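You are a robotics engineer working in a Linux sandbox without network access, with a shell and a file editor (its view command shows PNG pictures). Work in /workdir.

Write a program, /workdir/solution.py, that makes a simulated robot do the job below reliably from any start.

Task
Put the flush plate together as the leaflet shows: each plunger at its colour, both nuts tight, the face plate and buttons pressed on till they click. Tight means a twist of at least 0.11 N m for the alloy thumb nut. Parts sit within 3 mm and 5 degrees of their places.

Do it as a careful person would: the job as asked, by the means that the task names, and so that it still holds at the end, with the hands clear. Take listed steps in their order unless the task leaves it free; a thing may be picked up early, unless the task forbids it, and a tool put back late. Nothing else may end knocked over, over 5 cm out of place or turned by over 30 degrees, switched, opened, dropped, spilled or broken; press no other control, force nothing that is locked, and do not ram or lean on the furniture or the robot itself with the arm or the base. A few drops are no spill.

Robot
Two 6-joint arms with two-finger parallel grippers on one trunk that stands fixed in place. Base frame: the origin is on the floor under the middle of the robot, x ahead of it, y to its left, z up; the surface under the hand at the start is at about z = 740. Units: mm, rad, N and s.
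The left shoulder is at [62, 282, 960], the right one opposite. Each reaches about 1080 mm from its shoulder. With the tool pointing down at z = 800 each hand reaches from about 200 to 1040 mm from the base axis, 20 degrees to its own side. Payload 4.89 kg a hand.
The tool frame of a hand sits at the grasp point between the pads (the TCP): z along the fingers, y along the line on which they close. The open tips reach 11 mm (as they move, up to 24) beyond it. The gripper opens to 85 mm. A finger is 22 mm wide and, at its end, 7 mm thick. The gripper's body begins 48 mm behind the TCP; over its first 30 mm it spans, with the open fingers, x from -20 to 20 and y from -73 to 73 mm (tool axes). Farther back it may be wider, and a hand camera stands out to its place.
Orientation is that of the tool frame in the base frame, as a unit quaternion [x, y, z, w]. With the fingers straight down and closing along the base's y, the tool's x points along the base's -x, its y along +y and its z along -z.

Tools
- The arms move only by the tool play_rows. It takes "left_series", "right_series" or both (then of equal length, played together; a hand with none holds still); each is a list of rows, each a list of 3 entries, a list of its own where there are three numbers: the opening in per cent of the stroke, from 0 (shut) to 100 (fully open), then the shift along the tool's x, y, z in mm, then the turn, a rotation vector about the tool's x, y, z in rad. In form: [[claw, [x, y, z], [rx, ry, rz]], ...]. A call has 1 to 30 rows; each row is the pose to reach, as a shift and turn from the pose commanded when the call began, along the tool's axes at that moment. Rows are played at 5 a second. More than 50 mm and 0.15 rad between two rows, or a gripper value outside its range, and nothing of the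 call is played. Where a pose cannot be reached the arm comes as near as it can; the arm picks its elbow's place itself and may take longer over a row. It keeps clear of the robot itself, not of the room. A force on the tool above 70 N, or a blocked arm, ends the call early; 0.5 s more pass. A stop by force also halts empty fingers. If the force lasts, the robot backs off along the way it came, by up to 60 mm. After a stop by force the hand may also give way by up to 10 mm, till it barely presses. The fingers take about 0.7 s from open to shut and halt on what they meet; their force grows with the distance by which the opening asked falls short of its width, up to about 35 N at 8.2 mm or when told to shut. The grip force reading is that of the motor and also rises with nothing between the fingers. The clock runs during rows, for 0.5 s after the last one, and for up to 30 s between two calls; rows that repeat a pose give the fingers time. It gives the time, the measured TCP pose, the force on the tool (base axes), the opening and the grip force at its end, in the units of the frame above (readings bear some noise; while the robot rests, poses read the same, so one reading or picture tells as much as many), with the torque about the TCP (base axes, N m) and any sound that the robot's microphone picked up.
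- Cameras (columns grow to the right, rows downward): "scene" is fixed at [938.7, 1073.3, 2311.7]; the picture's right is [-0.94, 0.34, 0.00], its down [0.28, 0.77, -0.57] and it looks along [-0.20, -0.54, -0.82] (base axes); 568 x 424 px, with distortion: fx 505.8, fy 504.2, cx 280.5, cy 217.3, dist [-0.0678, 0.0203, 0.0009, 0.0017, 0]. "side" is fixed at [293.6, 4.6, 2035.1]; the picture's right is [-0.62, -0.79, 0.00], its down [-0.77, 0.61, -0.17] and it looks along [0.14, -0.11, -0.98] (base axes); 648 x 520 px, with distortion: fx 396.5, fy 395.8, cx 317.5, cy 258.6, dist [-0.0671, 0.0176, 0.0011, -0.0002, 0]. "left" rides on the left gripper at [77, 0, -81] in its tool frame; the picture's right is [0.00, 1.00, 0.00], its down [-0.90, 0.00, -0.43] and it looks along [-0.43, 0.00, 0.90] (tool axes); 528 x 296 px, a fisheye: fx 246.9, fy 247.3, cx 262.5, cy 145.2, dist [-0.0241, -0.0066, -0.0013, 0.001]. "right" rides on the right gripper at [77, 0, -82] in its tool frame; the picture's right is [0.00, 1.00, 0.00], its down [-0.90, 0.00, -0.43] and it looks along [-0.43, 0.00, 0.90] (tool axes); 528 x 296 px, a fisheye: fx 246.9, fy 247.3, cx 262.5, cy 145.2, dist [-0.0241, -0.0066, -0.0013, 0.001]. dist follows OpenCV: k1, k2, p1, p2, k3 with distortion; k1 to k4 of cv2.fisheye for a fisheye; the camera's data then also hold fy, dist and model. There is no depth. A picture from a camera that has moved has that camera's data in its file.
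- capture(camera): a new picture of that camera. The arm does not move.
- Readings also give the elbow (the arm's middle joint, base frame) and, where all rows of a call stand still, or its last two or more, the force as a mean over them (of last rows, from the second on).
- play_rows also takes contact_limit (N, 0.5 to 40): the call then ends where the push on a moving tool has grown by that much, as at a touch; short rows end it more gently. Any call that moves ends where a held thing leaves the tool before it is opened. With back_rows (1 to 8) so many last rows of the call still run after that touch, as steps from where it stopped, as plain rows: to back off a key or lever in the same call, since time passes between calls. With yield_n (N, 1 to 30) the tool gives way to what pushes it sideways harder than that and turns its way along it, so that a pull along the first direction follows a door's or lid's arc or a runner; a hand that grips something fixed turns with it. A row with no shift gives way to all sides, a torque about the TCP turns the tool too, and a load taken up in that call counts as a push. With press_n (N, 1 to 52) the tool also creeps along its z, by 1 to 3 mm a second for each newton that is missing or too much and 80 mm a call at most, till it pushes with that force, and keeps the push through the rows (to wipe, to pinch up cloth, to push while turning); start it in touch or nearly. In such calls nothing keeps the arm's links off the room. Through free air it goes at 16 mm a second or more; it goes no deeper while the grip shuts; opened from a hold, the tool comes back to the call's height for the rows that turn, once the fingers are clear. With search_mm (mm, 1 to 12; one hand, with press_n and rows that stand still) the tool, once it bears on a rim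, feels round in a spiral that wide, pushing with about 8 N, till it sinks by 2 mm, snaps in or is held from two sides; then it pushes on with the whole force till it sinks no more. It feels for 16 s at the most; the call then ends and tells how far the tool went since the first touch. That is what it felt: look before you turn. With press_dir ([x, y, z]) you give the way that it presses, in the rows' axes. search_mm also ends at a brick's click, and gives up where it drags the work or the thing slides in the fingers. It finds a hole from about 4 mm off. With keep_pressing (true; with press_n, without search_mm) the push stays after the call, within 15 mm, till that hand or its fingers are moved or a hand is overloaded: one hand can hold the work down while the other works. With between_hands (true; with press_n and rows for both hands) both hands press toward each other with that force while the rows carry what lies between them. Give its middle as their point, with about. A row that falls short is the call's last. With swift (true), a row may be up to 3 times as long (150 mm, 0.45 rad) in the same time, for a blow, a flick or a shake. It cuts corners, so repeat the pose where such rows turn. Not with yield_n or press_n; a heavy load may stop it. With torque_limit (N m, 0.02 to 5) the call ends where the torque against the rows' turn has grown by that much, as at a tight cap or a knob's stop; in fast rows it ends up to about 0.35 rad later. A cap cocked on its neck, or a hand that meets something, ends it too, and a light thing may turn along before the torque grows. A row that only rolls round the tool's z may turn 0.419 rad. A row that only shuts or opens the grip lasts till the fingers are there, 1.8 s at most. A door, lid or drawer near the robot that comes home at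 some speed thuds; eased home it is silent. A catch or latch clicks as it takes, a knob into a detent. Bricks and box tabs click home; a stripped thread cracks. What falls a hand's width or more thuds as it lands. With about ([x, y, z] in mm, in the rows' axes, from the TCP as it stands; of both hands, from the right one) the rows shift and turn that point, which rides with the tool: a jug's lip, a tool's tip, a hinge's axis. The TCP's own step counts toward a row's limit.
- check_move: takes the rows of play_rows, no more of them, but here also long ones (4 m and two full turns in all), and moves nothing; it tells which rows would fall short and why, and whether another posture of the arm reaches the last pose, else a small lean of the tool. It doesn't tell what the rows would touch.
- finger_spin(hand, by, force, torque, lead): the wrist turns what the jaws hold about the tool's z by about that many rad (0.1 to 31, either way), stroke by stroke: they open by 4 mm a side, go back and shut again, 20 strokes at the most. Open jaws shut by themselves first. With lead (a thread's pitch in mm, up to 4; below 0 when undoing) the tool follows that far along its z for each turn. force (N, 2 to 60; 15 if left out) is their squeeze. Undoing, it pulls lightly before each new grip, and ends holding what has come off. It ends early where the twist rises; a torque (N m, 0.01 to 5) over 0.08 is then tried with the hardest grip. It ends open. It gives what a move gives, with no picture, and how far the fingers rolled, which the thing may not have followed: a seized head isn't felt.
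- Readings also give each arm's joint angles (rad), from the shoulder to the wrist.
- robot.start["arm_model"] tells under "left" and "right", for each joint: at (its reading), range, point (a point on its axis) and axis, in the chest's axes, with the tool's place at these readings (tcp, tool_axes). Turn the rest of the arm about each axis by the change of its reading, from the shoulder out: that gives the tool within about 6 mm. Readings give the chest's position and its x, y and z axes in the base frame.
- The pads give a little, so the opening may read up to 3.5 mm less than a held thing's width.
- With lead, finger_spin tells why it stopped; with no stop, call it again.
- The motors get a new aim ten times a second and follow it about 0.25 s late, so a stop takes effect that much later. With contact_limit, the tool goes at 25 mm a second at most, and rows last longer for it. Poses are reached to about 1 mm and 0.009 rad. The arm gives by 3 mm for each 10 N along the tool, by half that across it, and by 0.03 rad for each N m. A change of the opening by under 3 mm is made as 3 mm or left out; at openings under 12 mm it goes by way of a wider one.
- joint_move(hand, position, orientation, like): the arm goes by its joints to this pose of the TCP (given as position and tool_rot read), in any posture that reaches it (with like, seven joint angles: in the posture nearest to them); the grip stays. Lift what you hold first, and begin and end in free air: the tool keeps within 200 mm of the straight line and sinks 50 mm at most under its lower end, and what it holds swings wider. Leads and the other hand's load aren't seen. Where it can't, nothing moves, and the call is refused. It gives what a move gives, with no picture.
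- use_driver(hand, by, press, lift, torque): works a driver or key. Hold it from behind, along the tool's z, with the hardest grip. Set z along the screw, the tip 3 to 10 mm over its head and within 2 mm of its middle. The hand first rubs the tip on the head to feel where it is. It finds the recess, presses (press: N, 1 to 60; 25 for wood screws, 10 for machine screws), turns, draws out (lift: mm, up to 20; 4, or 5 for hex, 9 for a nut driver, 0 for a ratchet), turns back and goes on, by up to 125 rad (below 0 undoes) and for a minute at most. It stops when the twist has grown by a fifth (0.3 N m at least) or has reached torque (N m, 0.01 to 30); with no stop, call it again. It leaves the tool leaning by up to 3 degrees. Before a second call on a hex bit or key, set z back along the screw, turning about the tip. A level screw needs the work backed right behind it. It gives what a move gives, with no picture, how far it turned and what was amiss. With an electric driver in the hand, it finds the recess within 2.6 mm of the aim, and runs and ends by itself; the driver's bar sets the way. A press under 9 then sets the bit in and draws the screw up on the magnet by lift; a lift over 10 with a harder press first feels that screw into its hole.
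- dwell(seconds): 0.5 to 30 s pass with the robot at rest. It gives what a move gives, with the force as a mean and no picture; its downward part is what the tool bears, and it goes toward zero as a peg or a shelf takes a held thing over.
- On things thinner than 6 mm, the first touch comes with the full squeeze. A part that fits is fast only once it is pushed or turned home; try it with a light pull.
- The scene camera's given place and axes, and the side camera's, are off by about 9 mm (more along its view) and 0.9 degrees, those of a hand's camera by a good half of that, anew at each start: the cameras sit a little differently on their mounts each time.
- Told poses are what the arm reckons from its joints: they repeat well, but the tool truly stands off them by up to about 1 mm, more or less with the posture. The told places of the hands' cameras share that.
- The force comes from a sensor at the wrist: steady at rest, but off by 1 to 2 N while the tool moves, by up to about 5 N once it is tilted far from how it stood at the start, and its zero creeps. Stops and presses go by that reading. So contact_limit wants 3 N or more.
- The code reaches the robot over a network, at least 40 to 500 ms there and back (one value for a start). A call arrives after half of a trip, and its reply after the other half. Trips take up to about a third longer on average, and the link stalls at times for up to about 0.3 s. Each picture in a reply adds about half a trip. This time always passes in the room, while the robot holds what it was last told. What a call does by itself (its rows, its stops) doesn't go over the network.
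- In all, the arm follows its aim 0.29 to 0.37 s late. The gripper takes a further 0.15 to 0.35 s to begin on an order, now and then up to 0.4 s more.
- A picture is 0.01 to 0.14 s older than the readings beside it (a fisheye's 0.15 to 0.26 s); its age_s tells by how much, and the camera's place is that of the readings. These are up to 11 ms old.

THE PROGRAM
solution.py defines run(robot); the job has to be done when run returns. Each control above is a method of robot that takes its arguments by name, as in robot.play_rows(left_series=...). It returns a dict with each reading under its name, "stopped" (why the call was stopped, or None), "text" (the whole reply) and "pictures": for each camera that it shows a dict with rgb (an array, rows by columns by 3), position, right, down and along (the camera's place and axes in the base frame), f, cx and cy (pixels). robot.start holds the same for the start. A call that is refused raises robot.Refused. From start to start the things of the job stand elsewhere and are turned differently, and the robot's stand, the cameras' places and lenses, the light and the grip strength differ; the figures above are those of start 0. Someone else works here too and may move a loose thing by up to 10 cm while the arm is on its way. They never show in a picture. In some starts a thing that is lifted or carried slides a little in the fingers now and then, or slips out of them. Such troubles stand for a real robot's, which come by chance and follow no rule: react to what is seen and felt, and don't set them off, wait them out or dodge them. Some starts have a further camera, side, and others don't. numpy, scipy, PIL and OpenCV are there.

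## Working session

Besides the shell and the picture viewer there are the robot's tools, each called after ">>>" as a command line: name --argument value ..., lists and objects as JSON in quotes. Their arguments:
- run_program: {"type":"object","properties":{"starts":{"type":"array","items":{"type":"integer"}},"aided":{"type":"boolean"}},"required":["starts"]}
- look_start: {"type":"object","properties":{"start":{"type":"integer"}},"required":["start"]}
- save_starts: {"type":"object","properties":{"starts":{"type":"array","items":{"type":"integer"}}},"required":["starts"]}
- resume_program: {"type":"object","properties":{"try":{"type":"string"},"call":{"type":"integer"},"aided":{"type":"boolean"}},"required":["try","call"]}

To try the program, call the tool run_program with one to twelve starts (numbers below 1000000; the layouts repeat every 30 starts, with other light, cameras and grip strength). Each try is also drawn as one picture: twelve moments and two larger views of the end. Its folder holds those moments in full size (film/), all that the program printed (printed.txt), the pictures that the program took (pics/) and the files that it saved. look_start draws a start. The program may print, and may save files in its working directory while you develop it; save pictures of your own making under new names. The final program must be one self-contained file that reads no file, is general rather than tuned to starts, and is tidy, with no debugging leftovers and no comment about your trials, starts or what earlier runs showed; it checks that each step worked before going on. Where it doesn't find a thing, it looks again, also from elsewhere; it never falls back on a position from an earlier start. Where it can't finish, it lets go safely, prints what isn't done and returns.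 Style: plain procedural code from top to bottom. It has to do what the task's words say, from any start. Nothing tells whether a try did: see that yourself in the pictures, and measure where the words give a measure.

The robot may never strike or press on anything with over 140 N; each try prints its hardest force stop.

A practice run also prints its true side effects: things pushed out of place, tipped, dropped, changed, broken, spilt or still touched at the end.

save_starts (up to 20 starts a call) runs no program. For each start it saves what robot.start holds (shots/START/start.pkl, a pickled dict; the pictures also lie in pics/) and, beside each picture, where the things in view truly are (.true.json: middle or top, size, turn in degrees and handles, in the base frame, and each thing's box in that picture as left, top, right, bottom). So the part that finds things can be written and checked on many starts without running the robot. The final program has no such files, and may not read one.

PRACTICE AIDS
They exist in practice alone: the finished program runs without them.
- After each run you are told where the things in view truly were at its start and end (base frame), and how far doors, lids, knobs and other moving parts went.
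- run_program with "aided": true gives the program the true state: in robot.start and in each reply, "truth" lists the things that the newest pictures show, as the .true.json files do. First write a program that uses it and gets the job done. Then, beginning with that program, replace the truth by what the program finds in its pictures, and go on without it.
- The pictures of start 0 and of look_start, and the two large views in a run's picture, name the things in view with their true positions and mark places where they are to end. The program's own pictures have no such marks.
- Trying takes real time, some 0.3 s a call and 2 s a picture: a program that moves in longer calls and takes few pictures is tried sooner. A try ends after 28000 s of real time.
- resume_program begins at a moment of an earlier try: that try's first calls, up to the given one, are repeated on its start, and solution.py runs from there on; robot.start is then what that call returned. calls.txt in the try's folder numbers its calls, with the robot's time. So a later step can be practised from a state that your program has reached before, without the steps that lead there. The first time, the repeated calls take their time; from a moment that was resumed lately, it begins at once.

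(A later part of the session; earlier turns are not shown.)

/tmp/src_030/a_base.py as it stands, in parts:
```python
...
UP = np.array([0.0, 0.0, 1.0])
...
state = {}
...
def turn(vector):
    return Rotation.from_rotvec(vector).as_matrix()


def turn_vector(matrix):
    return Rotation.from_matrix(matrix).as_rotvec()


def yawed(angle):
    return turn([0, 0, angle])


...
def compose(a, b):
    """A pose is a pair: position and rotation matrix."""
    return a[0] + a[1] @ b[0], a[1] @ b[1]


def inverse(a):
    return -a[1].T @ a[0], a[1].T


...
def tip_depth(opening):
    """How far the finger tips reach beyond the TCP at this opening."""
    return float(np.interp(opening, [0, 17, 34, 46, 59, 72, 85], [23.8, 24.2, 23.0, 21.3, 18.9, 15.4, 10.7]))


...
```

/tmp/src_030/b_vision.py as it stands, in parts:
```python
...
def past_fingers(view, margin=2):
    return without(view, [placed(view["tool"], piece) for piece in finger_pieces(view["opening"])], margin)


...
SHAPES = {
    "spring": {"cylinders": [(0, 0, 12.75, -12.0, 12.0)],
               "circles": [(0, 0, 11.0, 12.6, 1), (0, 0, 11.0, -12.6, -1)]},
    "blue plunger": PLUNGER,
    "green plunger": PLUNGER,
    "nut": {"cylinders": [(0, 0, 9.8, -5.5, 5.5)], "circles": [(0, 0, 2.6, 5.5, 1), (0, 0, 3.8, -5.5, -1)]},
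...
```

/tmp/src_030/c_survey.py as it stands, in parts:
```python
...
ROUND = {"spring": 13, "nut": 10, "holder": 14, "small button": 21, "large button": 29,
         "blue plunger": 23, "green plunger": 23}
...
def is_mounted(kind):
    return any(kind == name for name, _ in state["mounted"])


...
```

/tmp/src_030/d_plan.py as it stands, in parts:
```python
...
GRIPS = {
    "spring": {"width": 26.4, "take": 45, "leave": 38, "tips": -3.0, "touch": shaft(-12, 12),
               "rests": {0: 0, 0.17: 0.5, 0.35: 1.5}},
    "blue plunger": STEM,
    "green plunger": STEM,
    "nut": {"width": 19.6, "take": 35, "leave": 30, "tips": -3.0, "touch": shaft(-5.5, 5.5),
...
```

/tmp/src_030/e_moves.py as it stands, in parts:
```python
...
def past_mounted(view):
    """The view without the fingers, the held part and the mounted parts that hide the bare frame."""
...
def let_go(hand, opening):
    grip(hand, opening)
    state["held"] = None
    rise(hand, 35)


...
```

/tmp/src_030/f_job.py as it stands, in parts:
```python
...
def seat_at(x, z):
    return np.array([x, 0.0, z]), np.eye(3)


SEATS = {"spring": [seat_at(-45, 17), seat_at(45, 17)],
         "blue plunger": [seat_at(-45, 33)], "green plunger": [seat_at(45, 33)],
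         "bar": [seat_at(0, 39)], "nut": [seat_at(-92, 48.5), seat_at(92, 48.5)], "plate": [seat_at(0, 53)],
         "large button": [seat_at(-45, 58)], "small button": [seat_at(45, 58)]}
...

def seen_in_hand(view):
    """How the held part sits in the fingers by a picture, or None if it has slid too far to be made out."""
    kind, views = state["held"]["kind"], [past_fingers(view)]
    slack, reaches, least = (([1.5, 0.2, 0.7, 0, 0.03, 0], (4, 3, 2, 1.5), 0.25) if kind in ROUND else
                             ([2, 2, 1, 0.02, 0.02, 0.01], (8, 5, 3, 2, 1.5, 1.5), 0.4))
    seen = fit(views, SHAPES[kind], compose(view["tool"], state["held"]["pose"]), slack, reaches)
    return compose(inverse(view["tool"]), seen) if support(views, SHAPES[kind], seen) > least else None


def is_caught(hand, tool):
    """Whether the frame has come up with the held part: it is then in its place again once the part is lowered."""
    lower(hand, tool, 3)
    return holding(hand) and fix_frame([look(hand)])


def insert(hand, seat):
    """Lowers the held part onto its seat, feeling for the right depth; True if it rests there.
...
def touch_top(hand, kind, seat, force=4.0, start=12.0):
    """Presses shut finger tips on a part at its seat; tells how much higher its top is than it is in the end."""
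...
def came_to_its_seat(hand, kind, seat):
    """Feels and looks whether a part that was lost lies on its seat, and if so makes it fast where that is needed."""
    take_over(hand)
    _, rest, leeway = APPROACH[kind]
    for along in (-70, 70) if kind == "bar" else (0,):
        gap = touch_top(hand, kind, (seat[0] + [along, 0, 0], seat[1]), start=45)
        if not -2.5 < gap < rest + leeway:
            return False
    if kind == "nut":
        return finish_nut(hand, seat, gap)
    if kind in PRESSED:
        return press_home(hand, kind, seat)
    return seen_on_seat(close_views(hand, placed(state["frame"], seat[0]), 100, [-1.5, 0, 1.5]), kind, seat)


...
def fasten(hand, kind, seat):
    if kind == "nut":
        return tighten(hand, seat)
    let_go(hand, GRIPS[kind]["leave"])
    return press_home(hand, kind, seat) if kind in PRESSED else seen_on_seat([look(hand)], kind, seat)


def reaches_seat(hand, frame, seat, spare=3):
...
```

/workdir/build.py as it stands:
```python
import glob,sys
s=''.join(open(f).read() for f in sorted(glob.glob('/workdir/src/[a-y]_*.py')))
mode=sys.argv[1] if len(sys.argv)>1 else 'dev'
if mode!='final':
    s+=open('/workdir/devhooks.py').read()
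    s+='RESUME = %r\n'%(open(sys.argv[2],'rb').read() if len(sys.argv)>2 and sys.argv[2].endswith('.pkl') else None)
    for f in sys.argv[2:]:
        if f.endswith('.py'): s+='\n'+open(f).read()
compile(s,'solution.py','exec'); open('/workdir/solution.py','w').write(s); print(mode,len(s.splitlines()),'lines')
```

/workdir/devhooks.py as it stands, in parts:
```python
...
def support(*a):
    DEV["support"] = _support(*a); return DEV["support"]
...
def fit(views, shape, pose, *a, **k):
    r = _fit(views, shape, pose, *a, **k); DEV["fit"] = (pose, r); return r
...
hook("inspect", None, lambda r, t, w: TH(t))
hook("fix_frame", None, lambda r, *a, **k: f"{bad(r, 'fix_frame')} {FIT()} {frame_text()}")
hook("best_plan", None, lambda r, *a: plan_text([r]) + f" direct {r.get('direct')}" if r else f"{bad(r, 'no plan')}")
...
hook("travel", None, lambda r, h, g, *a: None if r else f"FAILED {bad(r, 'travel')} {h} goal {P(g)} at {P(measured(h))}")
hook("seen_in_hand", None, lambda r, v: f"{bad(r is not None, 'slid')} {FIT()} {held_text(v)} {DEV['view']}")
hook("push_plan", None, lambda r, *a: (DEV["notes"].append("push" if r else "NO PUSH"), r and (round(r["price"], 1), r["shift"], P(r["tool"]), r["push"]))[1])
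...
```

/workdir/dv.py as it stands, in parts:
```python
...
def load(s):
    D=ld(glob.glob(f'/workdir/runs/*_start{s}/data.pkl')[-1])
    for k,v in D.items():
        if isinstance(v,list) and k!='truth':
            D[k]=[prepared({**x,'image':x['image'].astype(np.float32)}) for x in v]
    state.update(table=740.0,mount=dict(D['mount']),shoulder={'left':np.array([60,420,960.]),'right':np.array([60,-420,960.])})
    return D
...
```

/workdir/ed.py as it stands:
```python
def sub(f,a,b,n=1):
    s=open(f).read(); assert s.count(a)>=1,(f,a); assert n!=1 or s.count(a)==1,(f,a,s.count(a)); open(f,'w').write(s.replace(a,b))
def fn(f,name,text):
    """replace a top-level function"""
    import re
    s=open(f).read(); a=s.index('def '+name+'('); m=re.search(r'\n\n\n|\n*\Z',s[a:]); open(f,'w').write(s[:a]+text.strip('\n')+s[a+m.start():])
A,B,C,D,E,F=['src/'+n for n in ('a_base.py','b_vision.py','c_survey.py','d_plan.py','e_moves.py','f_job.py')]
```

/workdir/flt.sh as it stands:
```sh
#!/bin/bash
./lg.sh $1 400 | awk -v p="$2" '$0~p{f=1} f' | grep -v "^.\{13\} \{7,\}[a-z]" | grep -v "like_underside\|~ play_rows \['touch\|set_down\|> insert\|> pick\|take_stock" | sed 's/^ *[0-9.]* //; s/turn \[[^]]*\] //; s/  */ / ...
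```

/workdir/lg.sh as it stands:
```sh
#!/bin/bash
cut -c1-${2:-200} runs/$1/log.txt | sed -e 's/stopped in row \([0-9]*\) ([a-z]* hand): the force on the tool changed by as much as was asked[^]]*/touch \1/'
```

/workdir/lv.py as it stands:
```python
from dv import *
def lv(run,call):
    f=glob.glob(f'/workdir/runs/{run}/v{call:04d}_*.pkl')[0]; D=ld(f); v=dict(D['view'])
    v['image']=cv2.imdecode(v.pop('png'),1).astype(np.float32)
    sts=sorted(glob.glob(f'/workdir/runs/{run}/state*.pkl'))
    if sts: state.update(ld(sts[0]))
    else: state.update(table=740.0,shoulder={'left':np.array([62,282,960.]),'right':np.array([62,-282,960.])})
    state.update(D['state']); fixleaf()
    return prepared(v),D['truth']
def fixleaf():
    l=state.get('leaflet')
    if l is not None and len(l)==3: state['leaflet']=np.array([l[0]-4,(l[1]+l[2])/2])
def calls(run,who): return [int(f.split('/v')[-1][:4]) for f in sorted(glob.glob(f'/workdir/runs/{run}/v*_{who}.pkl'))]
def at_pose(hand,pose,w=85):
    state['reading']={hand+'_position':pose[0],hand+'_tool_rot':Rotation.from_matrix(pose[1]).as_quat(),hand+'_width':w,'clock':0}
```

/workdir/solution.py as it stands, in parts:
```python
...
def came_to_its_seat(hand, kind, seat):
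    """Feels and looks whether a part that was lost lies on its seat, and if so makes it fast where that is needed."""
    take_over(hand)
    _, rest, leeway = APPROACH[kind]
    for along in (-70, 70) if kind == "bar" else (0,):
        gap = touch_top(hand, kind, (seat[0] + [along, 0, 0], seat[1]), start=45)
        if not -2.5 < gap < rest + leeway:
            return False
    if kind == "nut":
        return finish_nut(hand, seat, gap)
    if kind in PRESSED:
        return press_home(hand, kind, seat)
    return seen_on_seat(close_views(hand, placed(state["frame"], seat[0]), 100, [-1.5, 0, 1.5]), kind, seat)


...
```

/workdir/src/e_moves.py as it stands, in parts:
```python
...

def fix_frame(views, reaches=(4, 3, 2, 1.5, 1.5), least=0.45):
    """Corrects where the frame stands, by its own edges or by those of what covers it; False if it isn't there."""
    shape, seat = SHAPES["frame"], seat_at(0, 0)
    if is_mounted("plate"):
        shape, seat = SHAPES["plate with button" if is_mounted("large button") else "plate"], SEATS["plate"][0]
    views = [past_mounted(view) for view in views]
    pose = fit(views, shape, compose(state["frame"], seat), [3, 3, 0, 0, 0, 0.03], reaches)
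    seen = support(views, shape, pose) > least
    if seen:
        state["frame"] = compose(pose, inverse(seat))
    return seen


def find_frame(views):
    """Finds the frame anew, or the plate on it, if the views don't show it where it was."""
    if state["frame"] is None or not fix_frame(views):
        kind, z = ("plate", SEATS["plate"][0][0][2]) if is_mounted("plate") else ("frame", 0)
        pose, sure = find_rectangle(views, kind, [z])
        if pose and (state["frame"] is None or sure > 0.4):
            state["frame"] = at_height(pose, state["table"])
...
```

```bash
cd /workdir && python3 - <<'E'
from ed import *
fn(E,'fix_frame','''
def fix_frame(views, reaches=(4, 3, 2, 1.5, 1.5), least=0.45):
    """Corrects where the frame stands, by its own edges or by those of what covers it; False if it isn't there.

    A fit that sets out from beside the known place has to be clearly better."""
    shape, seat = SHAPES["frame"], seat_at(0, 0)
    if is_mounted("plate"):
        shape, seat = SHAPES["plate with button" if is_mounted("large button") else "plate"], SEATS["plate"][0]
    views, found = [past_mounted(view) for view in views], []
    for angle, x, y in product((0, -0.08, 0.08), (0, -6, 6), (0, -8, 8)):
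        if all(sure < 0.6 for sure, _ in found):
            start = compose(state["frame"], (seat[0] + [x, y, 0], yawed(angle)))
            pose = fit(views, shape, start, [3, 3, 0, 0, 0, 0.03], reaches)
            found.append((support(views, shape, pose) - 0.12 * bool(found), pose))
    sure, pose = max(found, key=lambda entry: entry[0])
    if sure > least:
        state["frame"] = compose(pose, inverse(seat))
    return sure > least
''')
fn(F,'seen_in_hand','''
def seen_in_hand(view):
    """How the held part sits in the fingers by a picture, or None if it has slid too far to be made out.

    A long part may have pivoted between the pads."""
    held, views, found = state["held"], [past_fingers(view)], []
    kind, pads = held["kind"], (tip_depth(held["grasp"]["width"]) - 4) * UP
    slack, reaches, least = (([1.5, 0.2, 0.7, 0, 0.03, 0], (4, 3, 2, 1.5), 0.25) if kind in ROUND else
                             ([2, 2, 1, 0.02, 0.02, 0.01], (8, 5, 3, 2, 1.5, 1.5), 0.4))
    for angle in (0,) if kind in ROUND else (0, -0.05, 0.05, -0.1, 0.1, -0.15, 0.15):
        pivot = pads - turn([0, angle, 0]) @ pads, turn([0, angle, 0])
        seen = fit(views, SHAPES[kind], compose(view["tool"], compose(pivot, held["pose"])), slack, reaches)
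        found.append((support(views, SHAPES[kind], seen) - 0.05 * bool(found), seen))
    sure, seen = max(found, key=lambda entry: entry[0])
    return compose(inverse(view["tool"]), seen) if sure > least else None
''')
sub(F,'''        gap = touch_top(hand, kind, (seat[0] + [along, 0, 0], seat[1]), start=45)
''','''        gap = touch_top(hand, kind, (seat[0] + [along, 0, 0], seat[1]), 8.0 if along else 4.0, 45)
''')
sub(F,'''    """Feels and looks whether a part that was lost lies on its seat, and if so makes it fast where that is needed."""''',
'''    """Feels and looks whether a part lies on its seat, and if so makes it fast where that is needed."""''')
sub(F,'''    let_go(hand, GRIPS[kind]["leave"])
    return press_home''','''    let_go(hand, GRIPS[kind]["leave"])
    if kind == "bar":
        return came_to_its_seat(hand, kind, seat)
    return press_home''')
E
cat > t58.py <<'E'
from lv import *
def yaw(p): return round(float(np.degrees(np.arctan2(p[1][1,0],p[1][0,0]))),1)
for run,who,last,n in (('032_start361','close_views',284,2),('032_start361','views_from_above',301,8),('032_start361','insert',316,1),('032_start361','close_views',370,2),('029_start320','insert',168,1),('029_start323','insert',301,1)):
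    g=[c for c in calls(run,who) if c<=last][-n:]
    V=[lv(run,c)[0] for c in g]; f0=state['frame']; t0=time.time()
    r=fix_frame(V,(8,5,3,2,1.5,1.5)) if who=='close_views' else fix_frame(V)
    print(run,last,r,f0[0],yaw(f0),'->',state['frame'][0],yaw(state['frame']),round(time.time()-t0,1))
def pitch(p): return np.degrees(turn_vector(p[1]@state['held']['pose'][1].T))
for c in (188,191,194,197):
    v,T=lv('032_start354',c); s=seen_in_hand(v)
    print(c,s[0]-state['held']['pose'][0],pitch(s),round(support([past_fingers(v)],SHAPES['bar'],compose(v['tool'],s)),2))
rows=[]
for r in sorted(glob.glob('runs/029_start*')+glob.glob('runs/032_start*')):
    run=r.split('/')[1]
    for c in calls(run,'insert')[:40]:
        D=ld(glob.glob(f'{r}/v{c:04d}_*.pkl')[0])
        if D['state']['held']['kind'] in ('bar','plate'):
            v,T=lv(run,c); s=seen_in_hand(v); k=state['held']['kind']
            rows.append((k=='bar',pitch(s)[1],support([past_fingers(v)],SHAPES[k],compose(v['tool'],s))))
A=np.array(rows)
for b in (1,0): print(np.round(np.sort(A[A[:,0]==b,1]),1),np.round(np.sort(A[A[:,0]==b,2])[:6],2))
E
python3 t58.py
python3 - <<'E'
import glob,re
out=[]
for f in sorted(glob.glob('/workdir/runs/0[23][0-9]_start*/log.txt')):
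    if f.split('/')[-2][:3] not in ('026','027','028','029','031','032'): continue
    y0=y=None; st=0
    for l in open(f):
        m=re.search(r'fix_frame True.* yaw ([-\d.]+)',l.split('[est')[0])
        if m: y=float(m[1])
        if "> install ('nut'" in l and y0 is None: y0=y
        if "> install ('large" in l and y0 is not None: out.append(round((y-y0+180)%360-180,1)); break
print(sorted(out))
E
```

```text
032_start361 284 True [811.86 -16.3  740.  ] 78.5 -> [819.59 -18.09 740.  ] 73.4 0.6
032_start361 301 True [811.86 -16.3  740.  ] 78.5 -> [820.12 -18.12 740.  ] 73.3 2.2
032_start361 316 True [815.21 -16.75 740.  ] 76.6 -> [818.94 -18.98 740.  ] 73.4 0.1
032_start361 370 True [819.32 -18.4  740.  ] 73.4 -> [813.74 -17.18 740.  ] 70.4 0.3
029_start320 168 True [706.25 109.17 740.  ] -11.6 -> [701.96 110.22 740.  ] -11.9 0.9
029_start323 301 True [745.72  30.84 740.  ] 83.2 -> [746.53  31.53 740.  ] 83.1 0.3
188 [0.17 0.04 1.13] [-0.26  2.6  -0.16] 0.81
191 [-0.47  0.01 -6.36] [  0.07 -10.49  -0.14] 0.8
194 [ 0.17  0.91 -6.73] [ 0.15 -8.22 -0.74] 0.81
197 [ 0.69  1.12 -6.72] [ 0.17 -7.23 -1.01] 0.8
[-10.5  -8.2  -7.2  -0.3  -0.2  -0.1  -0.1  -0.1  -0.1  -0.1  -0.1  -0.1  -0.    0.    0.    0.    0.    0.1   0.1   0.1   0.1   0.1   0.1   0.2   0.3   0.3   2.6] [0.8  0.8  0.8  0.8  0.81 0.81]
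[-0.5 -0.5 -0.4 -0.3 -0.3 -0.3 -0.2 -0.2 -0.2 -0.2 -0.2 -0.2 -0.1 -0.1 -0.1 -0.1 -0.  -0.  -0.  -0.   0.   0.   0.2] [0.72 0.73 0.74 0.74 0.75 0.76]
[-8.3, -3.9, -2.1, -1.8, -1.8, -1.7, -1.5, -1.4, -1.3, -1.2, -1.2, -1.1, -1.1, -1.1, -0.9, -0.9, -0.9, -0.9, -0.8, -0.8, -0.7, -0.7, -0.6, -0.6, -0.6, -0.5, -0.5, -0.4, -0.3, -0.3, -0.3, -0.3, -0.1, -0.1, -0.1, -0.1, 0.0, 0.0, 0.2, 0.4, 0.5, 1.2]
```

```bash
cd /workdir && cat mkres.py; ls runs/032_start354/state0[12]* | head; sed -n '199,203p' runs/032_start354/calls.txt
```

```text
"""python3 mkres.py N_MOUNTS run:call[:lost kind] ...  -> res.py holding states keyed by clock"""
import sys,glob,pickle,re
R={}
for a in sys.argv[2:]:
    run,call,*lost=a.split(':'); call=int(call)
    f=[f for f in sorted(glob.glob(f'runs/{run}/state*.pkl')) if int(f[-8:-4])<=call][-1]
    st=pickle.load(open(f,'rb'))
    if lost: st['lost']={lost[0]}; st['stale']=True
    clock=[float(l.split()[1]) for l in open(f'runs/{run}/calls.txt') if l.split()[0]==str(call)][0]
    R[clock]=pickle.dumps(st); print(a,f,clock,len(st['mounted']))
open('res.py','w').write(f'RESUMES = {R!r}\nRESUME = True\nMOUNTS = {sys.argv[1]}\n')
runs/032_start354/state0105.pkl
runs/032_start354/state0122.pkl
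runs/032_start354/state0139.pkl
runs/032_start354/state0201.pkl
runs/032_start354/state0254.pkl
199 410.6 s play_rows
200 412.1 s play_rows
201 412.2 s capture
202 415.1 s play_rows
203 415.2 s capture
```

```bash
cd /workdir && cat > mk354.py <<'E'
from lv import *
st=pickle.load(open('runs/032_start354/state0201.pkl','rb'))
st['mounted']=st['mounted'][:-1]; st['lost']={'bar':np.array([786.,45,800])}; st['stale']=True
open('res.py','w').write(f'RESUMES = { {412.1:pickle.dumps(st)}!r}\nRESUME = True\nMOUNTS = 1\n')
E
python3 mk354.py && python3 build.py dev res.py
```

```text
dev 1895 lines
```

>>> resume_program --try "032_start354" --call 200 --aided true

```text
start 354: the program ran to its end; ended at 540 s after 55 calls; force stops 0; side effects: none; picture: runs/033_start354/film.png
truly, at the start (base frame, mm): mounting frame middle [786.0, 43.0, 767.0], turned 51.0 degrees; retaining bar middle [964.0, 397.0, 753.0], turned -64.0 degrees; return spring middle [735.0, 392.0, 762.0], turned -145.0 degrees; blue plunger middle [777.0, 493.0, 772.0], turned 16.0 degrees; return spring middle [634.0, 366.0, 753.0], turned 71.0 degrees; green plunger middle [802.0, 358.0, 772.0], turned 134.0 degrees; face plate middle [848.0, -332.0, 755.0], turned -93.0 degrees; alloy thumb nut middle [670.0, 462.0, 750.0], turned -65.0 degrees; large flush button middle [667.0, -204.0, 757.0], turned -159.0 degrees; alloy thumb nut middle [632.0, 235.0, 745.0], turned 65.0 degrees; small flush button middle [697.0, -341.0, 759.0], turned 9.0 degrees; flush plate parts board middle [829.0, 382.0, 755.0], turned -90.0 degrees; flush plate fittings board middle [818.0, -301.0, 744.0], turned -94.0 degrees
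truly, at the end (base frame, mm): mounting frame middle [787.0, 45.0, 767.0], turned 51.0 degrees; retaining bar middle [787.0, 45.0, 779.0], turned 51.0 degrees; return spring middle [758.0, 10.0, 757.0], turned -113.0 degrees; blue plunger middle [759.0, 10.0, 773.0], turned 52.0 degrees; return spring middle [816.0, 79.0, 757.0], turned 97.0 degrees; green plunger middle [815.0, 80.0, 773.0], turned -176.0 degrees; face plate middle [848.0, -332.0, 755.0], turned -93.0 degrees; alloy thumb nut middle [670.0, 462.0, 750.0], turned -65.0 degrees; large flush button middle [667.0, -204.0, 757.0], turned -159.0 degrees; alloy thumb nut middle [632.0, 235.0, 745.0], turned 65.0 degrees; small flush button middle [697.0, -341.0, 759.0], turned 9.0 degrees
clock 540.2 calls 55 pictures 16 mounted 5 SEATED
```

```bash
cd /workdir && ./flt.sh 033_start354 "install" 1 40 150 | cut -c1-150; rm -rf /tmp/src_033; cp -r src /tmp/src_033
```

```text
c0 > install ('bar', array([ 0., 0., 39.]))
c0 > came_to_its_seat 
c3 < lower gap 2.3 off [0.63, -0.15] F [0.1, 0.3, 1.3] w 0.0 
c6 < lower gap 14.0 off [-0.58, -0.61] F [-0.2, 0.5, 0.7] w 0.0 
c7 < came_to_its_seat False 
c7 > survey None
c24 < fix_frame True support 0.69 shift [-0.13, 0.35, 0.0] [786.4 45. 740. ] tilt 0.0 yaw 51.2 [est-true [-0.6 0. 0. ] tilt 0 yaw 51] 
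c31 < inspect bar [785.5 45.4 786.7] tilt 5.0 yaw 52.6 {'bar': 0.74} [est-true [-0.5 0.4 -0.3] tilt 5 yaw 52] 
c31 < best_plan 1 price 0.37 lean -5 end -0 width 32.0 take 50 direct True 
c34 < lower gap 0.3 off [0.19, 0.17] F [-0.1, 0.0, -0.2] w 49.9 
c36 < pick True w 32.0 support 0.78 shift [-0.08, -0.41, 0.2] 
c38 < seen_in_hand True support 0.82 shift [0.34, -0.1, 0.36] [est-true [-0.3 0. -0.5] tilt 0 yaw 51] v0038_insert.pkl 
c38 < fix_frame True support 0.84 shift [-0.03, -0.57, 0.0] [786.8 44.7 740. ] tilt 0.0 yaw 51.4 [est-true [-0.2 -0.3 0. ] tilt 0 yaw 51] 
c39 < lower gap -0.5 off [0.27, 0.48] F [0.1, 0.4, 1.1] w 32.0 
c39 < insert True 
c41 > came_to_its_seat 
c44 < lower gap -0.9 off [0.11, -0.14] F [0.1, 0.0, 1.7] w 0.0 
c47 < lower gap -1.1 off [0.2, -1.08] F [0.2, 0.2, 0.7] w 0.0 
c54 < seen_on_seat True bar support 0.77 shift [0.51, 0.27, -1.08] 
c54 < came_to_its_seat True 
c54 < install True cpu 25
```

```bash
cd /workdir && python3 - <<'E'
from ed import *
sub(F,"if not -2.5 < gap < rest + leeway:","if not -3.5 < gap < rest + leeway:")
E
python3 build.py final && awk 'length>120{print FILENAME": "FNR}' solution.py; python3 - <<'E'
import ast,re,builtins
s=open('/workdir/solution.py').read(); t=ast.parse(s)
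top=[n.name for n in t.body if isinstance(n,ast.FunctionDef)]+[x.id for n in t.body if isinstance(n,ast.Assign) for tg in n.targets for x in ast.walk(tg) if isinstance(x,ast.Name)]
print('unused',[n for n in top if len(re.findall(r'\b'+n+r'\b',s))<2])
import symtable
def walk(tb):
    for sy in tb.get_symbols():
        if sy.is_global() and sy.is_referenced() and sy.get_name() not in top+['np','cv2','ndimage','Rotation','product'] and not hasattr(builtins,sy.get_name()): print('undefined',tb.get_name(),sy.get_name())
    for c in tb.get_children(): walk(c)
walk(symtable.symtable(s,'s','exec'))
print([l for l in s.splitlines() if re.search(r'\bopen\(|print\(|truth|pickle',l)])
E
rm -rf /tmp/src_034; cp -r src /tmp/src_034; cp solution.py /tmp/solution_034.py
```

```text
final 1765 lines
unused []
undefined top x
undefined top y
undefined top radius
undefined top top
undefined top r
undefined top k
['        print("Stopped early:", error)', '        print("Not done:", ", ".join(kind for kind, _ in steps))']
```

>>> run_program --starts '[336,337,338,339,340,341,342,343,344,345,346,347]'

```text
start 336: the program ran to its end; ended at 905 s after 285 calls; force stops 0; side effects: none; picture: runs/034_start336/film.png
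truly, at the start (base frame, mm): mounting frame middle [702.0, -54.0, 767.0], turned 173.0 degrees; retaining bar middle [646.0, 369.0, 753.0], turned -85.0 degrees; return spring middle [570.0, 244.0, 762.0], turned 63.0 degrees; blue plunger middle [721.0, 422.0, 772.0], turned 25.0 degrees; return spring middle [509.0, 303.0, 753.0], turned -53.0 degrees; green plunger middle [698.0, 228.0, 772.0], turned -90.0 degrees; face plate middle [740.0, -364.0, 755.0], turned -83.0 degrees; alloy thumb nut middle [537.0, 392.0, 745.0], turned -113.0 degrees; large flush button middle [554.0, -236.0, 756.0], turned -138.0 degrees; alloy thumb nut middle [584.0, 188.0, 754.0], turned 31.0 degrees; small flush button middle [568.0, -453.0, 759.0], turned 90.0 degrees; flush plate fittings board middle [690.0, -371.0, 744.0], turned -83.0 degrees; flush plate parts board middle [718.0, 303.0, 755.0], turned -90.0 degrees
truly, at the end (base frame, mm): mounting frame middle [702.0, -53.0, 767.0], turned 172.0 degrees; retaining bar middle [702.0, -53.0, 779.0], turned 172.0 degrees; return spring middle [746.0, -59.0, 757.0], turned 55.0 degrees; blue plunger middle [747.0, -59.0, 773.0], turned 1.0 degrees; return spring middle [657.0, -46.0, 757.0], turned -61.0 degrees; green plunger middle [657.0, -46.0, 773.0], turned -98.0 degrees; face plate middle [702.0, -53.0, 793.0], turned 172.0 degrees; alloy thumb nut middle [611.0, -40.0, 788.0], turned -158.0 degrees; large flush button middle [747.0, -59.0, 798.0], turned 154.0 degrees; alloy thumb nut middle [793.0, -67.0, 788.0], turned 21.0 degrees; small flush button middle [657.0, -46.0, 798.0], turned 96.0 degrees; flush plate fittings board middle [690.0, -371.0, 744.0], turned -83.0 degrees; flush plate parts board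 middle [718.0, 303.0, 755.0], turned -90.0 degrees

start 337: the program ran to its end; ended at 1172 s after 411 calls; force stops 0; side effects: none; picture: runs/034_start337/film.png
truly, at the start (base frame, mm): mounting frame middle [700.0, 110.0, 767.0], turned 136.0 degrees; retaining bar middle [831.0, 409.0, 753.0], turned 2.0 degrees; return spring middle [595.0, 560.0, 762.0], turned 37.0 degrees; blue plunger middle [718.0, 602.0, 763.0], turned -96.0 degrees; return spring middle [572.0, 386.0, 762.0], turned 14.0 degrees; green plunger middle [680.0, 396.0, 772.0], turned 151.0 degrees; face plate middle [812.0, -238.0, 755.0], turned 171.0 degrees; alloy thumb nut middle [562.0, 495.0, 750.0], turned 62.0 degrees; large flush button middle [555.0, -123.0, 759.0], turned -126.0 degrees; alloy thumb nut middle [598.0, 331.0, 754.0], turned -32.0 degrees; small flush button middle [629.0, -310.0, 759.0], turned 122.0 degrees; flush plate fittings board middle [709.0, -212.0, 744.0], turned -84.0 degrees; flush plate parts board middle [718.0, 453.0, 755.0], turned -90.0 degrees
truly, at the end (base frame, mm): mounting frame middle [697.0, 110.0, 767.0], turned 133.0 degrees; retaining bar middle [697.0, 110.0, 779.0], turned -47.0 degrees; return spring middle [666.0, 144.0, 757.0], turned -40.0 degrees; blue plunger middle [728.0, 77.0, 773.0], turned -173.0 degrees; return spring middle [728.0, 78.0, 757.0], turned -48.0 degrees; green plunger middle [666.0, 143.0, 773.0], turned 88.0 degrees; face plate middle [697.0, 110.0, 793.0], turned 133.0 degrees; alloy thumb nut middle [634.0, 178.0, 788.0], turned 119.0 degrees; large flush button middle [728.0, 77.0, 798.0], turned 142.0 degrees; alloy thumb nut middle [759.0, 43.0, 788.0],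 turned -108.0 degrees; small flush button middle [666.0, 143.0, 798.0], turned 110.0 degrees; flush plate parts board middle [718.0, 453.0, 755.0], turned -90.0 degrees

start 338: the program ran to its end; ended at 1027 s after 316 calls; force stops 0; side effects: none; picture: runs/034_start338/film.png
truly, at the start (base frame, mm): mounting frame middle [608.0, 142.0, 767.0], turned -14.0 degrees; retaining bar middle [688.0, 505.0, 753.0], turned 71.0 degrees; return spring middle [438.0, 306.0, 753.0], turned 118.0 degrees; blue plunger middle [574.0, 563.0, 772.0], turned 89.0 degrees; return spring middle [406.0, 563.0, 753.0], turned -18.0 degrees; green plunger middle [606.0, 367.0, 772.0], turned -91.0 degrees; face plate middle [659.0, -229.0, 755.0], turned 98.0 degrees; alloy thumb nut middle [498.0, 602.0, 745.0], turned -180.0 degrees; large flush button middle [421.0, -118.0, 755.0], turned 138.0 degrees; alloy thumb nut middle [540.0, 318.0, 754.0], turned 162.0 degrees; small flush button middle [458.0, -286.0, 756.0], turned -17.0 degrees; flush plate parts board middle [628.0, 442.0, 755.0], turned -91.0 degrees; flush plate fittings board middle [606.0, -199.0, 744.0], turned -81.0 degrees; flush plate leaflet middle [903.0, 155.0, 873.0], turned -90.0 degrees
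truly, at the end (base frame, mm): mounting frame middle [608.0, 143.0, 767.0], turned -15.0 degrees; retaining bar middle [607.0, 142.0, 779.0], turned -15.0 degrees; return spring middle [651.0, 131.0, 757.0], turned 102.0 degrees; blue plunger middle [565.0, 155.0, 773.0], turned 43.0 degrees; return spring middle [565.0, 155.0, 757.0], turned -78.0 degrees; green plunger middle [651.0, 131.0, 773.0], turned -121.0 degrees; face plate middle [608.0, 143.0, 793.0], turned -15.0 degrees; alloy thumb nut middle [697.0, 118.0, 788.0], turned 61.0 degrees; large flush button middle [565.0, 155.0, 798.0], turned -95.0 degrees; alloy thumb nut middle [519.0, 167.0, 788.0], turned 119.0 degrees; small flush button middle [651.0, 131.0, 798.0], turned 15.0 degrees; flush plate parts board middle [628.0, 442.0, 755.0], turned -91.0 degrees; flush plate fittings board middle [606.0, -199.0, 744.0], turned -81.0 degrees

start 339: the program ran to its end; ended at 1268 s after 443 calls; force stops 0; side effects: none; picture: runs/034_start339/film.png
truly, at the start (base frame, mm): mounting frame middle [675.0, 0.0, 767.0], turned -77.0 degrees; retaining bar middle [831.0, 287.0, 753.0], turned 81.0 degrees; return spring middle [502.0, 390.0, 753.0], turned -93.0 degrees; blue plunger middle [673.0, 506.0, 754.0], turned -155.0 degrees; return spring middle [553.0, 252.0, 753.0], turned -85.0 degrees; green plunger middle [664.0, 250.0, 772.0], turned -77.0 degrees; face plate middle [756.0, -345.0, 755.0], turned -83.0 degrees; alloy thumb nut middle [586.0, 352.0, 754.0], turned 47.0 degrees; large flush button middle [593.0, -276.0, 759.0], turned 141.0 degrees; alloy thumb nut middle [514.0, 199.0, 745.0], turned -75.0 degrees; small flush button middle [557.0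, -446.0, 756.0], turned -99.0 degrees; flush plate fittings board middle [707.0, -351.0, 744.0], turned -83.0 degrees; flush plate parts board middle [718.0, 303.0, 755.0], turned -90.0 degrees
truly, at the end (base frame, mm): mounting frame middle [675.0, 0.0, 767.0], turned -77.0 degrees; retaining bar middle [675.0, 0.0, 779.0], turned -77.0 degrees; return spring middle [686.0, -44.0, 757.0], turned 158.0 degrees; blue plunger middle [665.0, 44.0, 773.0], turned -108.0 degrees; return spring middle [666.0, 44.0, 757.0], turned -162.0 degrees; green plunger middle [685.0, -44.0, 773.0], turned -155.0 degrees; face plate middle [675.0, 0.0, 793.0], turned -77.0 degrees; alloy thumb nut middle [655.0, 90.0, 788.0], turned -134.0 degrees; large flush button middle [665.0, 44.0, 798.0], turned -116.0 degrees; alloy thumb nut middle [695.0, -90.0, 788.0], turned -164.0 degrees; small flush button middle [685.0, -44.0, 798.0], turned 132.0 degrees; flush plate fittings board middle [707.0, -351.0, 744.0], turned -83.0 degrees; flush plate parts board middle [718.0, 303.0, 755.0], turned -90.0 degrees

start 340: the program ran to its end; ended at 953 s after 318 calls; force stops 0; side effects: none; picture: runs/034_start340/film.png
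truly, at the start (base frame, mm): mounting frame middle [756.0, 43.0, 767.0], turned 113.0 degrees; retaining bar middle [903.0, 430.0, 753.0], turned 155.0 degrees; return spring middle [678.0, 381.0, 762.0], turned 82.0 degrees; blue plunger middle [760.0, 481.0, 772.0], turned 115.0 degrees; return spring middle [633.0, 426.0, 753.0], turned 83.0 degrees; green plunger middle [744.0, 298.0, 772.0], turned 170.0 degrees; face plate middle [869.0, -300.0, 755.0], turned -91.0 degrees; alloy thumb nut middle [699.0, 483.0, 754.0], turned -37.0 degrees; large flush button middle [721.0, -209.0, 759.0], turned -95.0 degrees; alloy thumb nut middle [664.0, 243.0, 754.0], turned -35.0 degrees; small flush button middle [701.0, -370.0, 759.0], turned 5.0 degrees; flush plate fittings board middle [819.0, -299.0, 744.0], turned -91.0 degrees; flush plate parts board middle [809.0, 348.0, 755.0], turned -92.0 degrees
truly, at the end (base frame, mm): mounting frame middle [756.0, 43.0, 767.0], turned 113.0 degrees; retaining bar middle [757.0, 43.0, 779.0], turned 113.0 degrees; return spring middle [774.0, 2.0, 757.0], turned 1.0 degrees; blue plunger middle [774.0, 1.0, 773.0], turned 34.0 degrees; return spring middle [739.0, 84.0, 757.0], turned 106.0 degrees; green plunger middle [739.0, 84.0, 773.0], turned 103.0 degrees; face plate middle [756.0, 43.0, 793.0], turned 113.0 degrees; alloy thumb nut middle [720.0, 128.0, 788.0], turned -143.0 degrees; large flush button middle [774.0, 1.0, 798.0], turned -162.0 degrees; alloy thumb nut middle [793.0, -41.0, 788.0], turned -129.0 degrees; small flush button middle [739.0, 84.0, 798.0], turned 133.0 degrees

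start 341: the program ran to its end; ended at 958 s after 302 calls; force stops 0; side effects: none; picture: runs/034_start341/film.png
truly, at the start (base frame, mm): mounting frame middle [867.0, 95.0, 767.0], turned -80.0 degrees; retaining bar middle [930.0, 417.0, 753.0], turned -126.0 degrees; return spring middle [723.0, 506.0, 762.0], turned -28.0 degrees; blue plunger middle [794.0, 505.0, 772.0], turned 30.0 degrees; return spring middle [631.0, 439.0, 753.0], turned -120.0 degrees; green plunger middle [811.0, 348.0, 772.0], turned -63.0 degrees; face plate middle [929.0, -283.0, 753.0], turned -107.0 degrees; alloy thumb nut middle [671.0, 547.0, 745.0], turned 172.0 degrees; large flush button middle [729.0, -138.0, 759.0], turned 15.0 degrees; alloy thumb nut middle [715.0, 272.0, 754.0], turned 28.0 degrees; small flush button middle [668.0, -345.0, 759.0], turned 173.0 degrees; flush plate parts board middle [825.0, 397.0, 755.0], turned -90.0 degrees; flush plate fittings board middle [811.0, -216.0, 744.0], turned -91.0 degrees
truly, at the end (base frame, mm): mounting frame middle [805.0, 58.0, 767.0], turned -82.0 degrees; retaining bar middle [804.0, 57.0, 779.0], turned 98.0 degrees; return spring middle [798.0, 102.0, 757.0], turned -125.0 degrees; blue plunger middle [799.0, 102.0, 773.0], turned -67.0 degrees; green plunger middle [811.0, 13.0, 773.0], turned -143.0 degrees; face plate middle [805.0, 58.0, 793.0], turned -82.0 degrees; alloy thumb nut middle [817.0, -34.0, 788.0], turned -40.0 degrees; large flush button middle [799.0, 102.0, 798.0], turned 83.0 degrees; alloy thumb nut middle [793.0, 149.0, 788.0], turned -80.0 degrees; small flush button middle [811.0, 13.0, 798.0], turned 159.0 degrees

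start 342: the program ran to its end; ended at 1058 s after 368 calls; force stops 0; side effects: none; picture: runs/034_start342/film.png
truly, at the start (base frame, mm): mounting frame middle [613.0, 116.0, 767.0], turned 156.0 degrees; retaining bar middle [727.0, 427.0, 753.0], turned -41.0 degrees; return spring middle [455.0, 306.0, 757.0], turned -127.0 degrees; blue plunger middle [578.0, 475.0, 772.0], turned 170.0 degrees; return spring middle [361.0, 466.0, 753.0], turned -131.0 degrees; green plunger middle [582.0, 388.0, 772.0], turned -77.0 degrees; face plate middle [722.0, -320.0, 755.0], turned 176.0 degrees; alloy thumb nut middle [483.0, 508.0, 754.0], turned 26.0 degrees; large flush button middle [525.0, -213.0, 759.0], turned 173.0 degrees; alloy thumb nut middle [537.0, 333.0, 754.0], turned 64.0 degrees; small flush button middle [478.0, -371.0, 756.0], turned 137.0 degrees; flush plate fittings board middle [603.0, -253.0, 744.0], turned -103.0 degrees; flush plate parts board middle [618.0, 403.0, 755.0], turned -90.0 degrees
truly, at the end (base frame, mm): mounting frame middle [613.0, 117.0, 767.0], turned 155.0 degrees; retaining bar middle [613.0, 118.0, 779.0], turned -24.0 degrees; return spring middle [653.0, 98.0, 757.0], turned 149.0 degrees; blue plunger middle [654.0, 99.0, 773.0], turned 120.0 degrees; return spring middle [572.0, 137.0, 757.0], turned 32.0 degrees; green plunger middle [571.0, 136.0, 773.0], turned -117.0 degrees; face plate middle [613.0, 117.0, 793.0], turned 155.0 degrees; alloy thumb nut middle [529.0, 156.0, 788.0], turned -45.0 degrees; large flush button middle [654.0, 99.0, 798.0], turned 134.0 degrees; alloy thumb nut middle [696.0, 79.0, 788.0], turned 13.0 degrees; small flush button middle [571.0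, 136.0, 798.0], turned 171.0 degrees; flush plate parts board middle [618.0, 403.0, 755.0], turned -90.0 degrees; flush plate fittings board middle [603.0, -253.0, 744.0], turned -103.0 degrees

start 343: the program ran to its end; ended at 898 s after 291 calls; force stops 0; side effects: none; picture: runs/034_start343/film.png
truly, at the start (base frame, mm): mounting frame middle [606.0, 143.0, 767.0], turned -54.0 degrees; retaining bar middle [760.0, 466.0, 753.0], turned -27.0 degrees; return spring middle [470.0, 376.0, 762.0], turned 105.0 degrees; blue plunger middle [584.0, 566.0, 772.0], turned 30.0 degrees; return spring middle [397.0, 399.0, 753.0], turned 168.0 degrees; green plunger middle [615.0, 408.0, 772.0], turned -73.0 degrees; face plate middle [630.0, -218.0, 755.0], turned -75.0 degrees; alloy thumb nut middle [542.0, 506.0, 754.0], turned -67.0 degrees; large flush button middle [463.0, -55.0, 757.0], turned 80.0 degrees; alloy thumb nut middle [512.0, 377.0, 754.0], turned -7.0 degrees; small flush button middle [364.0, -208.0, 750.0], turned 83.0 degrees; flush plate parts board middle [618.0, 453.0, 755.0], turned -90.0 degrees; flush plate fittings board middle [591.0, -203.0, 744.0], turned -93.0 degrees
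truly, at the end (base frame, mm): mounting frame middle [606.0, 145.0, 767.0], turned -55.0 degrees; retaining bar middle [606.0, 145.0, 779.0], turned -55.0 degrees; return spring middle [632.0, 109.0, 757.0], turned 95.0 degrees; blue plunger middle [581.0, 182.0, 773.0], turned -55.0 degrees; return spring middle [580.0, 182.0, 757.0], turned 98.0 degrees; green plunger middle [633.0, 108.0, 773.0], turned -142.0 degrees; face plate middle [606.0, 145.0, 793.0], turned -55.0 degrees; alloy thumb nut middle [553.0, 220.0, 788.0], turned -179.0 degrees; large flush button middle [581.0, 182.0, 798.0], turned 153.0 degrees; alloy thumb nut middle [659.0, 70.0, 788.0], turned -99.0 degrees; small flush button middle [633.0, 108.0, 798.0], turned 13.0 degrees; flush plate parts board middle [618.0, 453.0, 755.0], turned -90.0 degrees; flush plate fittings board middle [591.0, -203.0, 744.0], turned -93.0 degrees

start 344: the program ran to its end; ended at 990 s after 328 calls; force stops 0; side effects: none; picture: runs/034_start344/film.png
truly, at the start (base frame, mm): mounting frame middle [613.0, 25.0, 767.0], turned 95.0 degrees; retaining bar middle [643.0, 489.0, 753.0], turned -8.0 degrees; return spring middle [461.0, 229.0, 753.0], turned -74.0 degrees; blue plunger middle [651.0, 406.0, 772.0], turned 140.0 degrees; return spring middle [498.0, 381.0, 753.0], turned -95.0 degrees; green plunger middle [627.0, 344.0, 772.0], turned 104.0 degrees; face plate middle [721.0, -303.0, 755.0], turned 93.0 degrees; alloy thumb nut middle [422.0, 381.0, 745.0], turned -103.0 degrees; large flush button middle [526.0, -231.0, 759.0], turned 83.0 degrees; alloy thumb nut middle [554.0, 237.0, 754.0], turned -75.0 degrees; small flush button middle [538.0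, -368.0, 759.0], turned -30.0 degrees; flush plate fittings board middle [668.0, -273.0, 744.0], turned -90.0 degrees; flush plate parts board middle [676.0, 370.0, 755.0], turned -90.0 degrees; flush plate leaflet middle [943.0, 40.0, 873.0], turned -90.0 degrees
truly, at the end (base frame, mm): mounting frame middle [614.0, 27.0, 767.0], turned 95.0 degrees; retaining bar middle [614.0, 27.0, 779.0], turned -85.0 degrees; return spring middle [618.0, -17.0, 757.0], turned -145.0 degrees; blue plunger middle [618.0, -19.0, 773.0], turned 41.0 degrees; return spring middle [610.0, 71.0, 757.0], turned 139.0 degrees; green plunger middle [610.0, 71.0, 773.0], turned 20.0 degrees; face plate middle [614.0, 27.0, 793.0], turned 95.0 degrees; alloy thumb nut middle [605.0, 118.0, 788.0], turned 133.0 degrees; large flush button middle [618.0, -19.0, 798.0], turned -40.0 degrees; alloy thumb nut middle [622.0, -65.0, 788.0], turned 107.0 degrees; small flush button middle [610.0, 71.0, 798.0], turned 80.0 degrees; flush plate parts board middle [676.0, 370.0, 755.0], turned -90.0 degrees; flush plate fittings board middle [668.0, -273.0, 744.0], turned -90.0 degrees

start 345: the program ran to its end; ended at 1132 s after 417 calls; force stops 0; side effects: none; picture: runs/034_start345/film.png
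truly, at the start (base frame, mm): mounting frame middle [658.0, 48.0, 767.0], turned -55.0 degrees; retaining bar middle [850.0, 312.0, 753.0], turned 86.0 degrees; return spring middle [585.0, 239.0, 762.0], turned -147.0 degrees; blue plunger middle [716.0, 457.0, 772.0], turned 52.0 degrees; return spring middle [552.0, 406.0, 757.0], turned 82.0 degrees; green plunger middle [720.0, 317.0, 772.0], turned -132.0 degrees; face plate middle [779.0, -278.0, 755.0], turned -90.0 degrees; alloy thumb nut middle [571.0, 459.0, 754.0], turned -26.0 degrees; large flush button middle [584.0, -226.0, 759.0], turned 176.0 degrees; alloy thumb nut middle [644.0, 281.0, 754.0], turned 12.0 degrees; small flush button middle [417.0, -231.0, 750.0], turned -41.0 degrees; flush plate parts board middle [717.0, 371.0, 755.0], turned -88.0 degrees; flush plate fittings board middle [729.0, -278.0, 744.0], turned -90.0 degrees
truly, at the end (base frame, mm): mounting frame middle [659.0, 48.0, 767.0], turned -55.0 degrees; retaining bar middle [660.0, 47.0, 779.0], turned -55.0 degrees; return spring middle [685.0, 11.0, 757.0], turned 158.0 degrees; blue plunger middle [634.0, 84.0, 773.0], turned -18.0 degrees; return spring middle [633.0, 85.0, 757.0], turned 169.0 degrees; green plunger middle [685.0, 11.0, 773.0], turned 22.0 degrees; face plate middle [659.0, 48.0, 793.0], turned -56.0 degrees; alloy thumb nut middle [711.0, -28.0, 788.0], turned -143.0 degrees; large flush button middle [634.0, 84.0, 798.0], turned 75.0 degrees; alloy thumb nut middle [607.0, 123.0, 788.0], turned -70.0 degrees; small flush button middle [685.0, 11.0, 798.0], turned -107.0 degrees; flush plate parts board middle [717.0, 371.0, 755.0], turned -88.0 degrees; flush plate fittings board middle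 [729.0, -278.0, 744.0], turned -90.0 degrees

start 346: the program ran to its end; ended at 1098 s after 357 calls; force stops 0; side effects: none; picture: runs/034_start346/film.png
truly, at the start (base frame, mm): mounting frame middle [790.0, -34.0, 767.0], turned 169.0 degrees; retaining bar middle [905.0, 352.0, 753.0], turned 2.0 degrees; return spring middle [605.0, 244.0, 757.0], turned -109.0 degrees; blue plunger middle [766.0, 452.0, 763.0], turned 40.0 degrees; return spring middle [615.0, 154.0, 753.0], turned -173.0 degrees; green plunger middle [758.0, 287.0, 772.0], turned 157.0 degrees; face plate middle [877.0, -351.0, 755.0], turned 162.0 degrees; alloy thumb nut middle [605.0, 390.0, 750.0], turned 98.0 degrees; large flush button middle [668.0, -268.0, 759.0], turned -90.0 degrees; alloy thumb nut middle [663.0, 208.0, 754.0], turned -90.0 degrees; small flush button middle [656.0, -467.0, 756.0], turned 34.0 degrees; flush plate fittings board middle [768.0, -323.0, 744.0], turned -90.0 degrees; flush plate parts board middle [768.0, 303.0, 755.0], turned -90.0 degrees
truly, at the end (base frame, mm): mounting frame middle [748.0, -18.0, 767.0], turned 169.0 degrees; retaining bar middle [749.0, -18.0, 779.0], turned -11.0 degrees; return spring middle [792.0, -26.0, 757.0], turned -78.0 degrees; blue plunger middle [792.0, -26.0, 773.0], turned 13.0 degrees; return spring middle [703.0, -8.0, 757.0], turned -169.0 degrees; green plunger middle [704.0, -9.0, 773.0], turned 146.0 degrees; face plate middle [748.0, -18.0, 793.0], turned 169.0 degrees; alloy thumb nut middle [658.0, 0.0, 788.0], turned 50.0 degrees; large flush button middle [792.0, -26.0, 798.0], turned -101.0 degrees; alloy thumb nut middle [838.0, -36.0, 788.0], turned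 -122.0 degrees; small flush button middle [704.0, -9.0, 798.0], turned 157.0 degrees; flush plate fittings board middle [768.0, -323.0, 744.0], turned -90.0 degrees; flush plate parts board middle [768.0, 303.0, 755.0], turned -90.0 degrees

start 347: the program ran to its end; ended at 835 s after 285 calls; force stops 0; side effects: none; picture: runs/034_start347/film.png
truly, at the start (base frame, mm): mounting frame middle [662.0, -134.0, 767.0], turned -168.0 degrees; retaining bar middle [769.0, 246.0, 753.0], turned 113.0 degrees; return spring middle [583.0, 296.0, 762.0], turned -146.0 degrees; blue plunger middle [665.0, 361.0, 772.0], turned 15.0 degrees; return spring middle [555.0, 402.0, 757.0], turned -139.0 degrees; green plunger middle [604.0, 237.0, 772.0], turned 60.0 degrees; face plate middle [661.0, -418.0, 755.0], turned -96.0 degrees; alloy thumb nut middle [476.0, 283.0, 745.0], turned 19.0 degrees; large flush button middle [526.0, -310.0, 759.0], turned -32.0 degrees; alloy thumb nut middle [457.0, 126.0, 745.0], turned -56.0 degrees; small flush button middle [502.0, -486.0, 759.0], turned 0.0 degrees; flush plate fittings board middle [611.0, -413.0, 744.0], turned -96.0 degrees; flush plate parts board middle [668.0, 253.0, 755.0], turned -90.0 degrees
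truly, at the end (base frame, mm): mounting frame middle [662.0, -133.0, 767.0], turned -169.0 degrees; retaining bar middle [663.0, -133.0, 779.0], turned -169.0 degrees; return spring middle [707.0, -125.0, 757.0], turned -105.0 degrees; blue plunger middle [707.0, -125.0, 773.0], turned 25.0 degrees; return spring middle [618.0, -142.0, 757.0], turned 117.0 degrees; green plunger middle [618.0, -142.0, 773.0], turned 71.0 degrees; face plate middle [662.0, -133.0, 793.0], turned -169.0 degrees; alloy thumb nut middle [572.0, -151.0, 788.0], turned 7.0 degrees; large flush button middle [707.0, -125.0, 798.0], turned -21.0 degrees; alloy thumb nut middle [752.0, -115.0, 788.0], turned -49.0 degrees; small flush button middle [618.0, -142.0, 798.0], turned 41.0 degrees; flush plate fittings board middle [611.0, -413.0, 744.0], turned -96.0 degrees; flush plate parts board middle [668.0, 253.0, 755.0], turned -90.0 degrees
```

```bash
cd /workdir && cmp solution.py /tmp/solution_034.py && echo same && wc -l solution.py && ls runs | tail -14 && ls runs/034_start341 | head -20 && python3 -m py_compile solution.py && echo ok
```

```text
same
1765 solution.py
032_start365
033_start354
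034_start336
034_start337
034_start338
034_start339
034_start340
034_start341
034_start342
034_start343
034_start344
034_start345
034_start346
034_start347
calls.txt
film
film.png
pics
printed.txt
solution.py
ok
```

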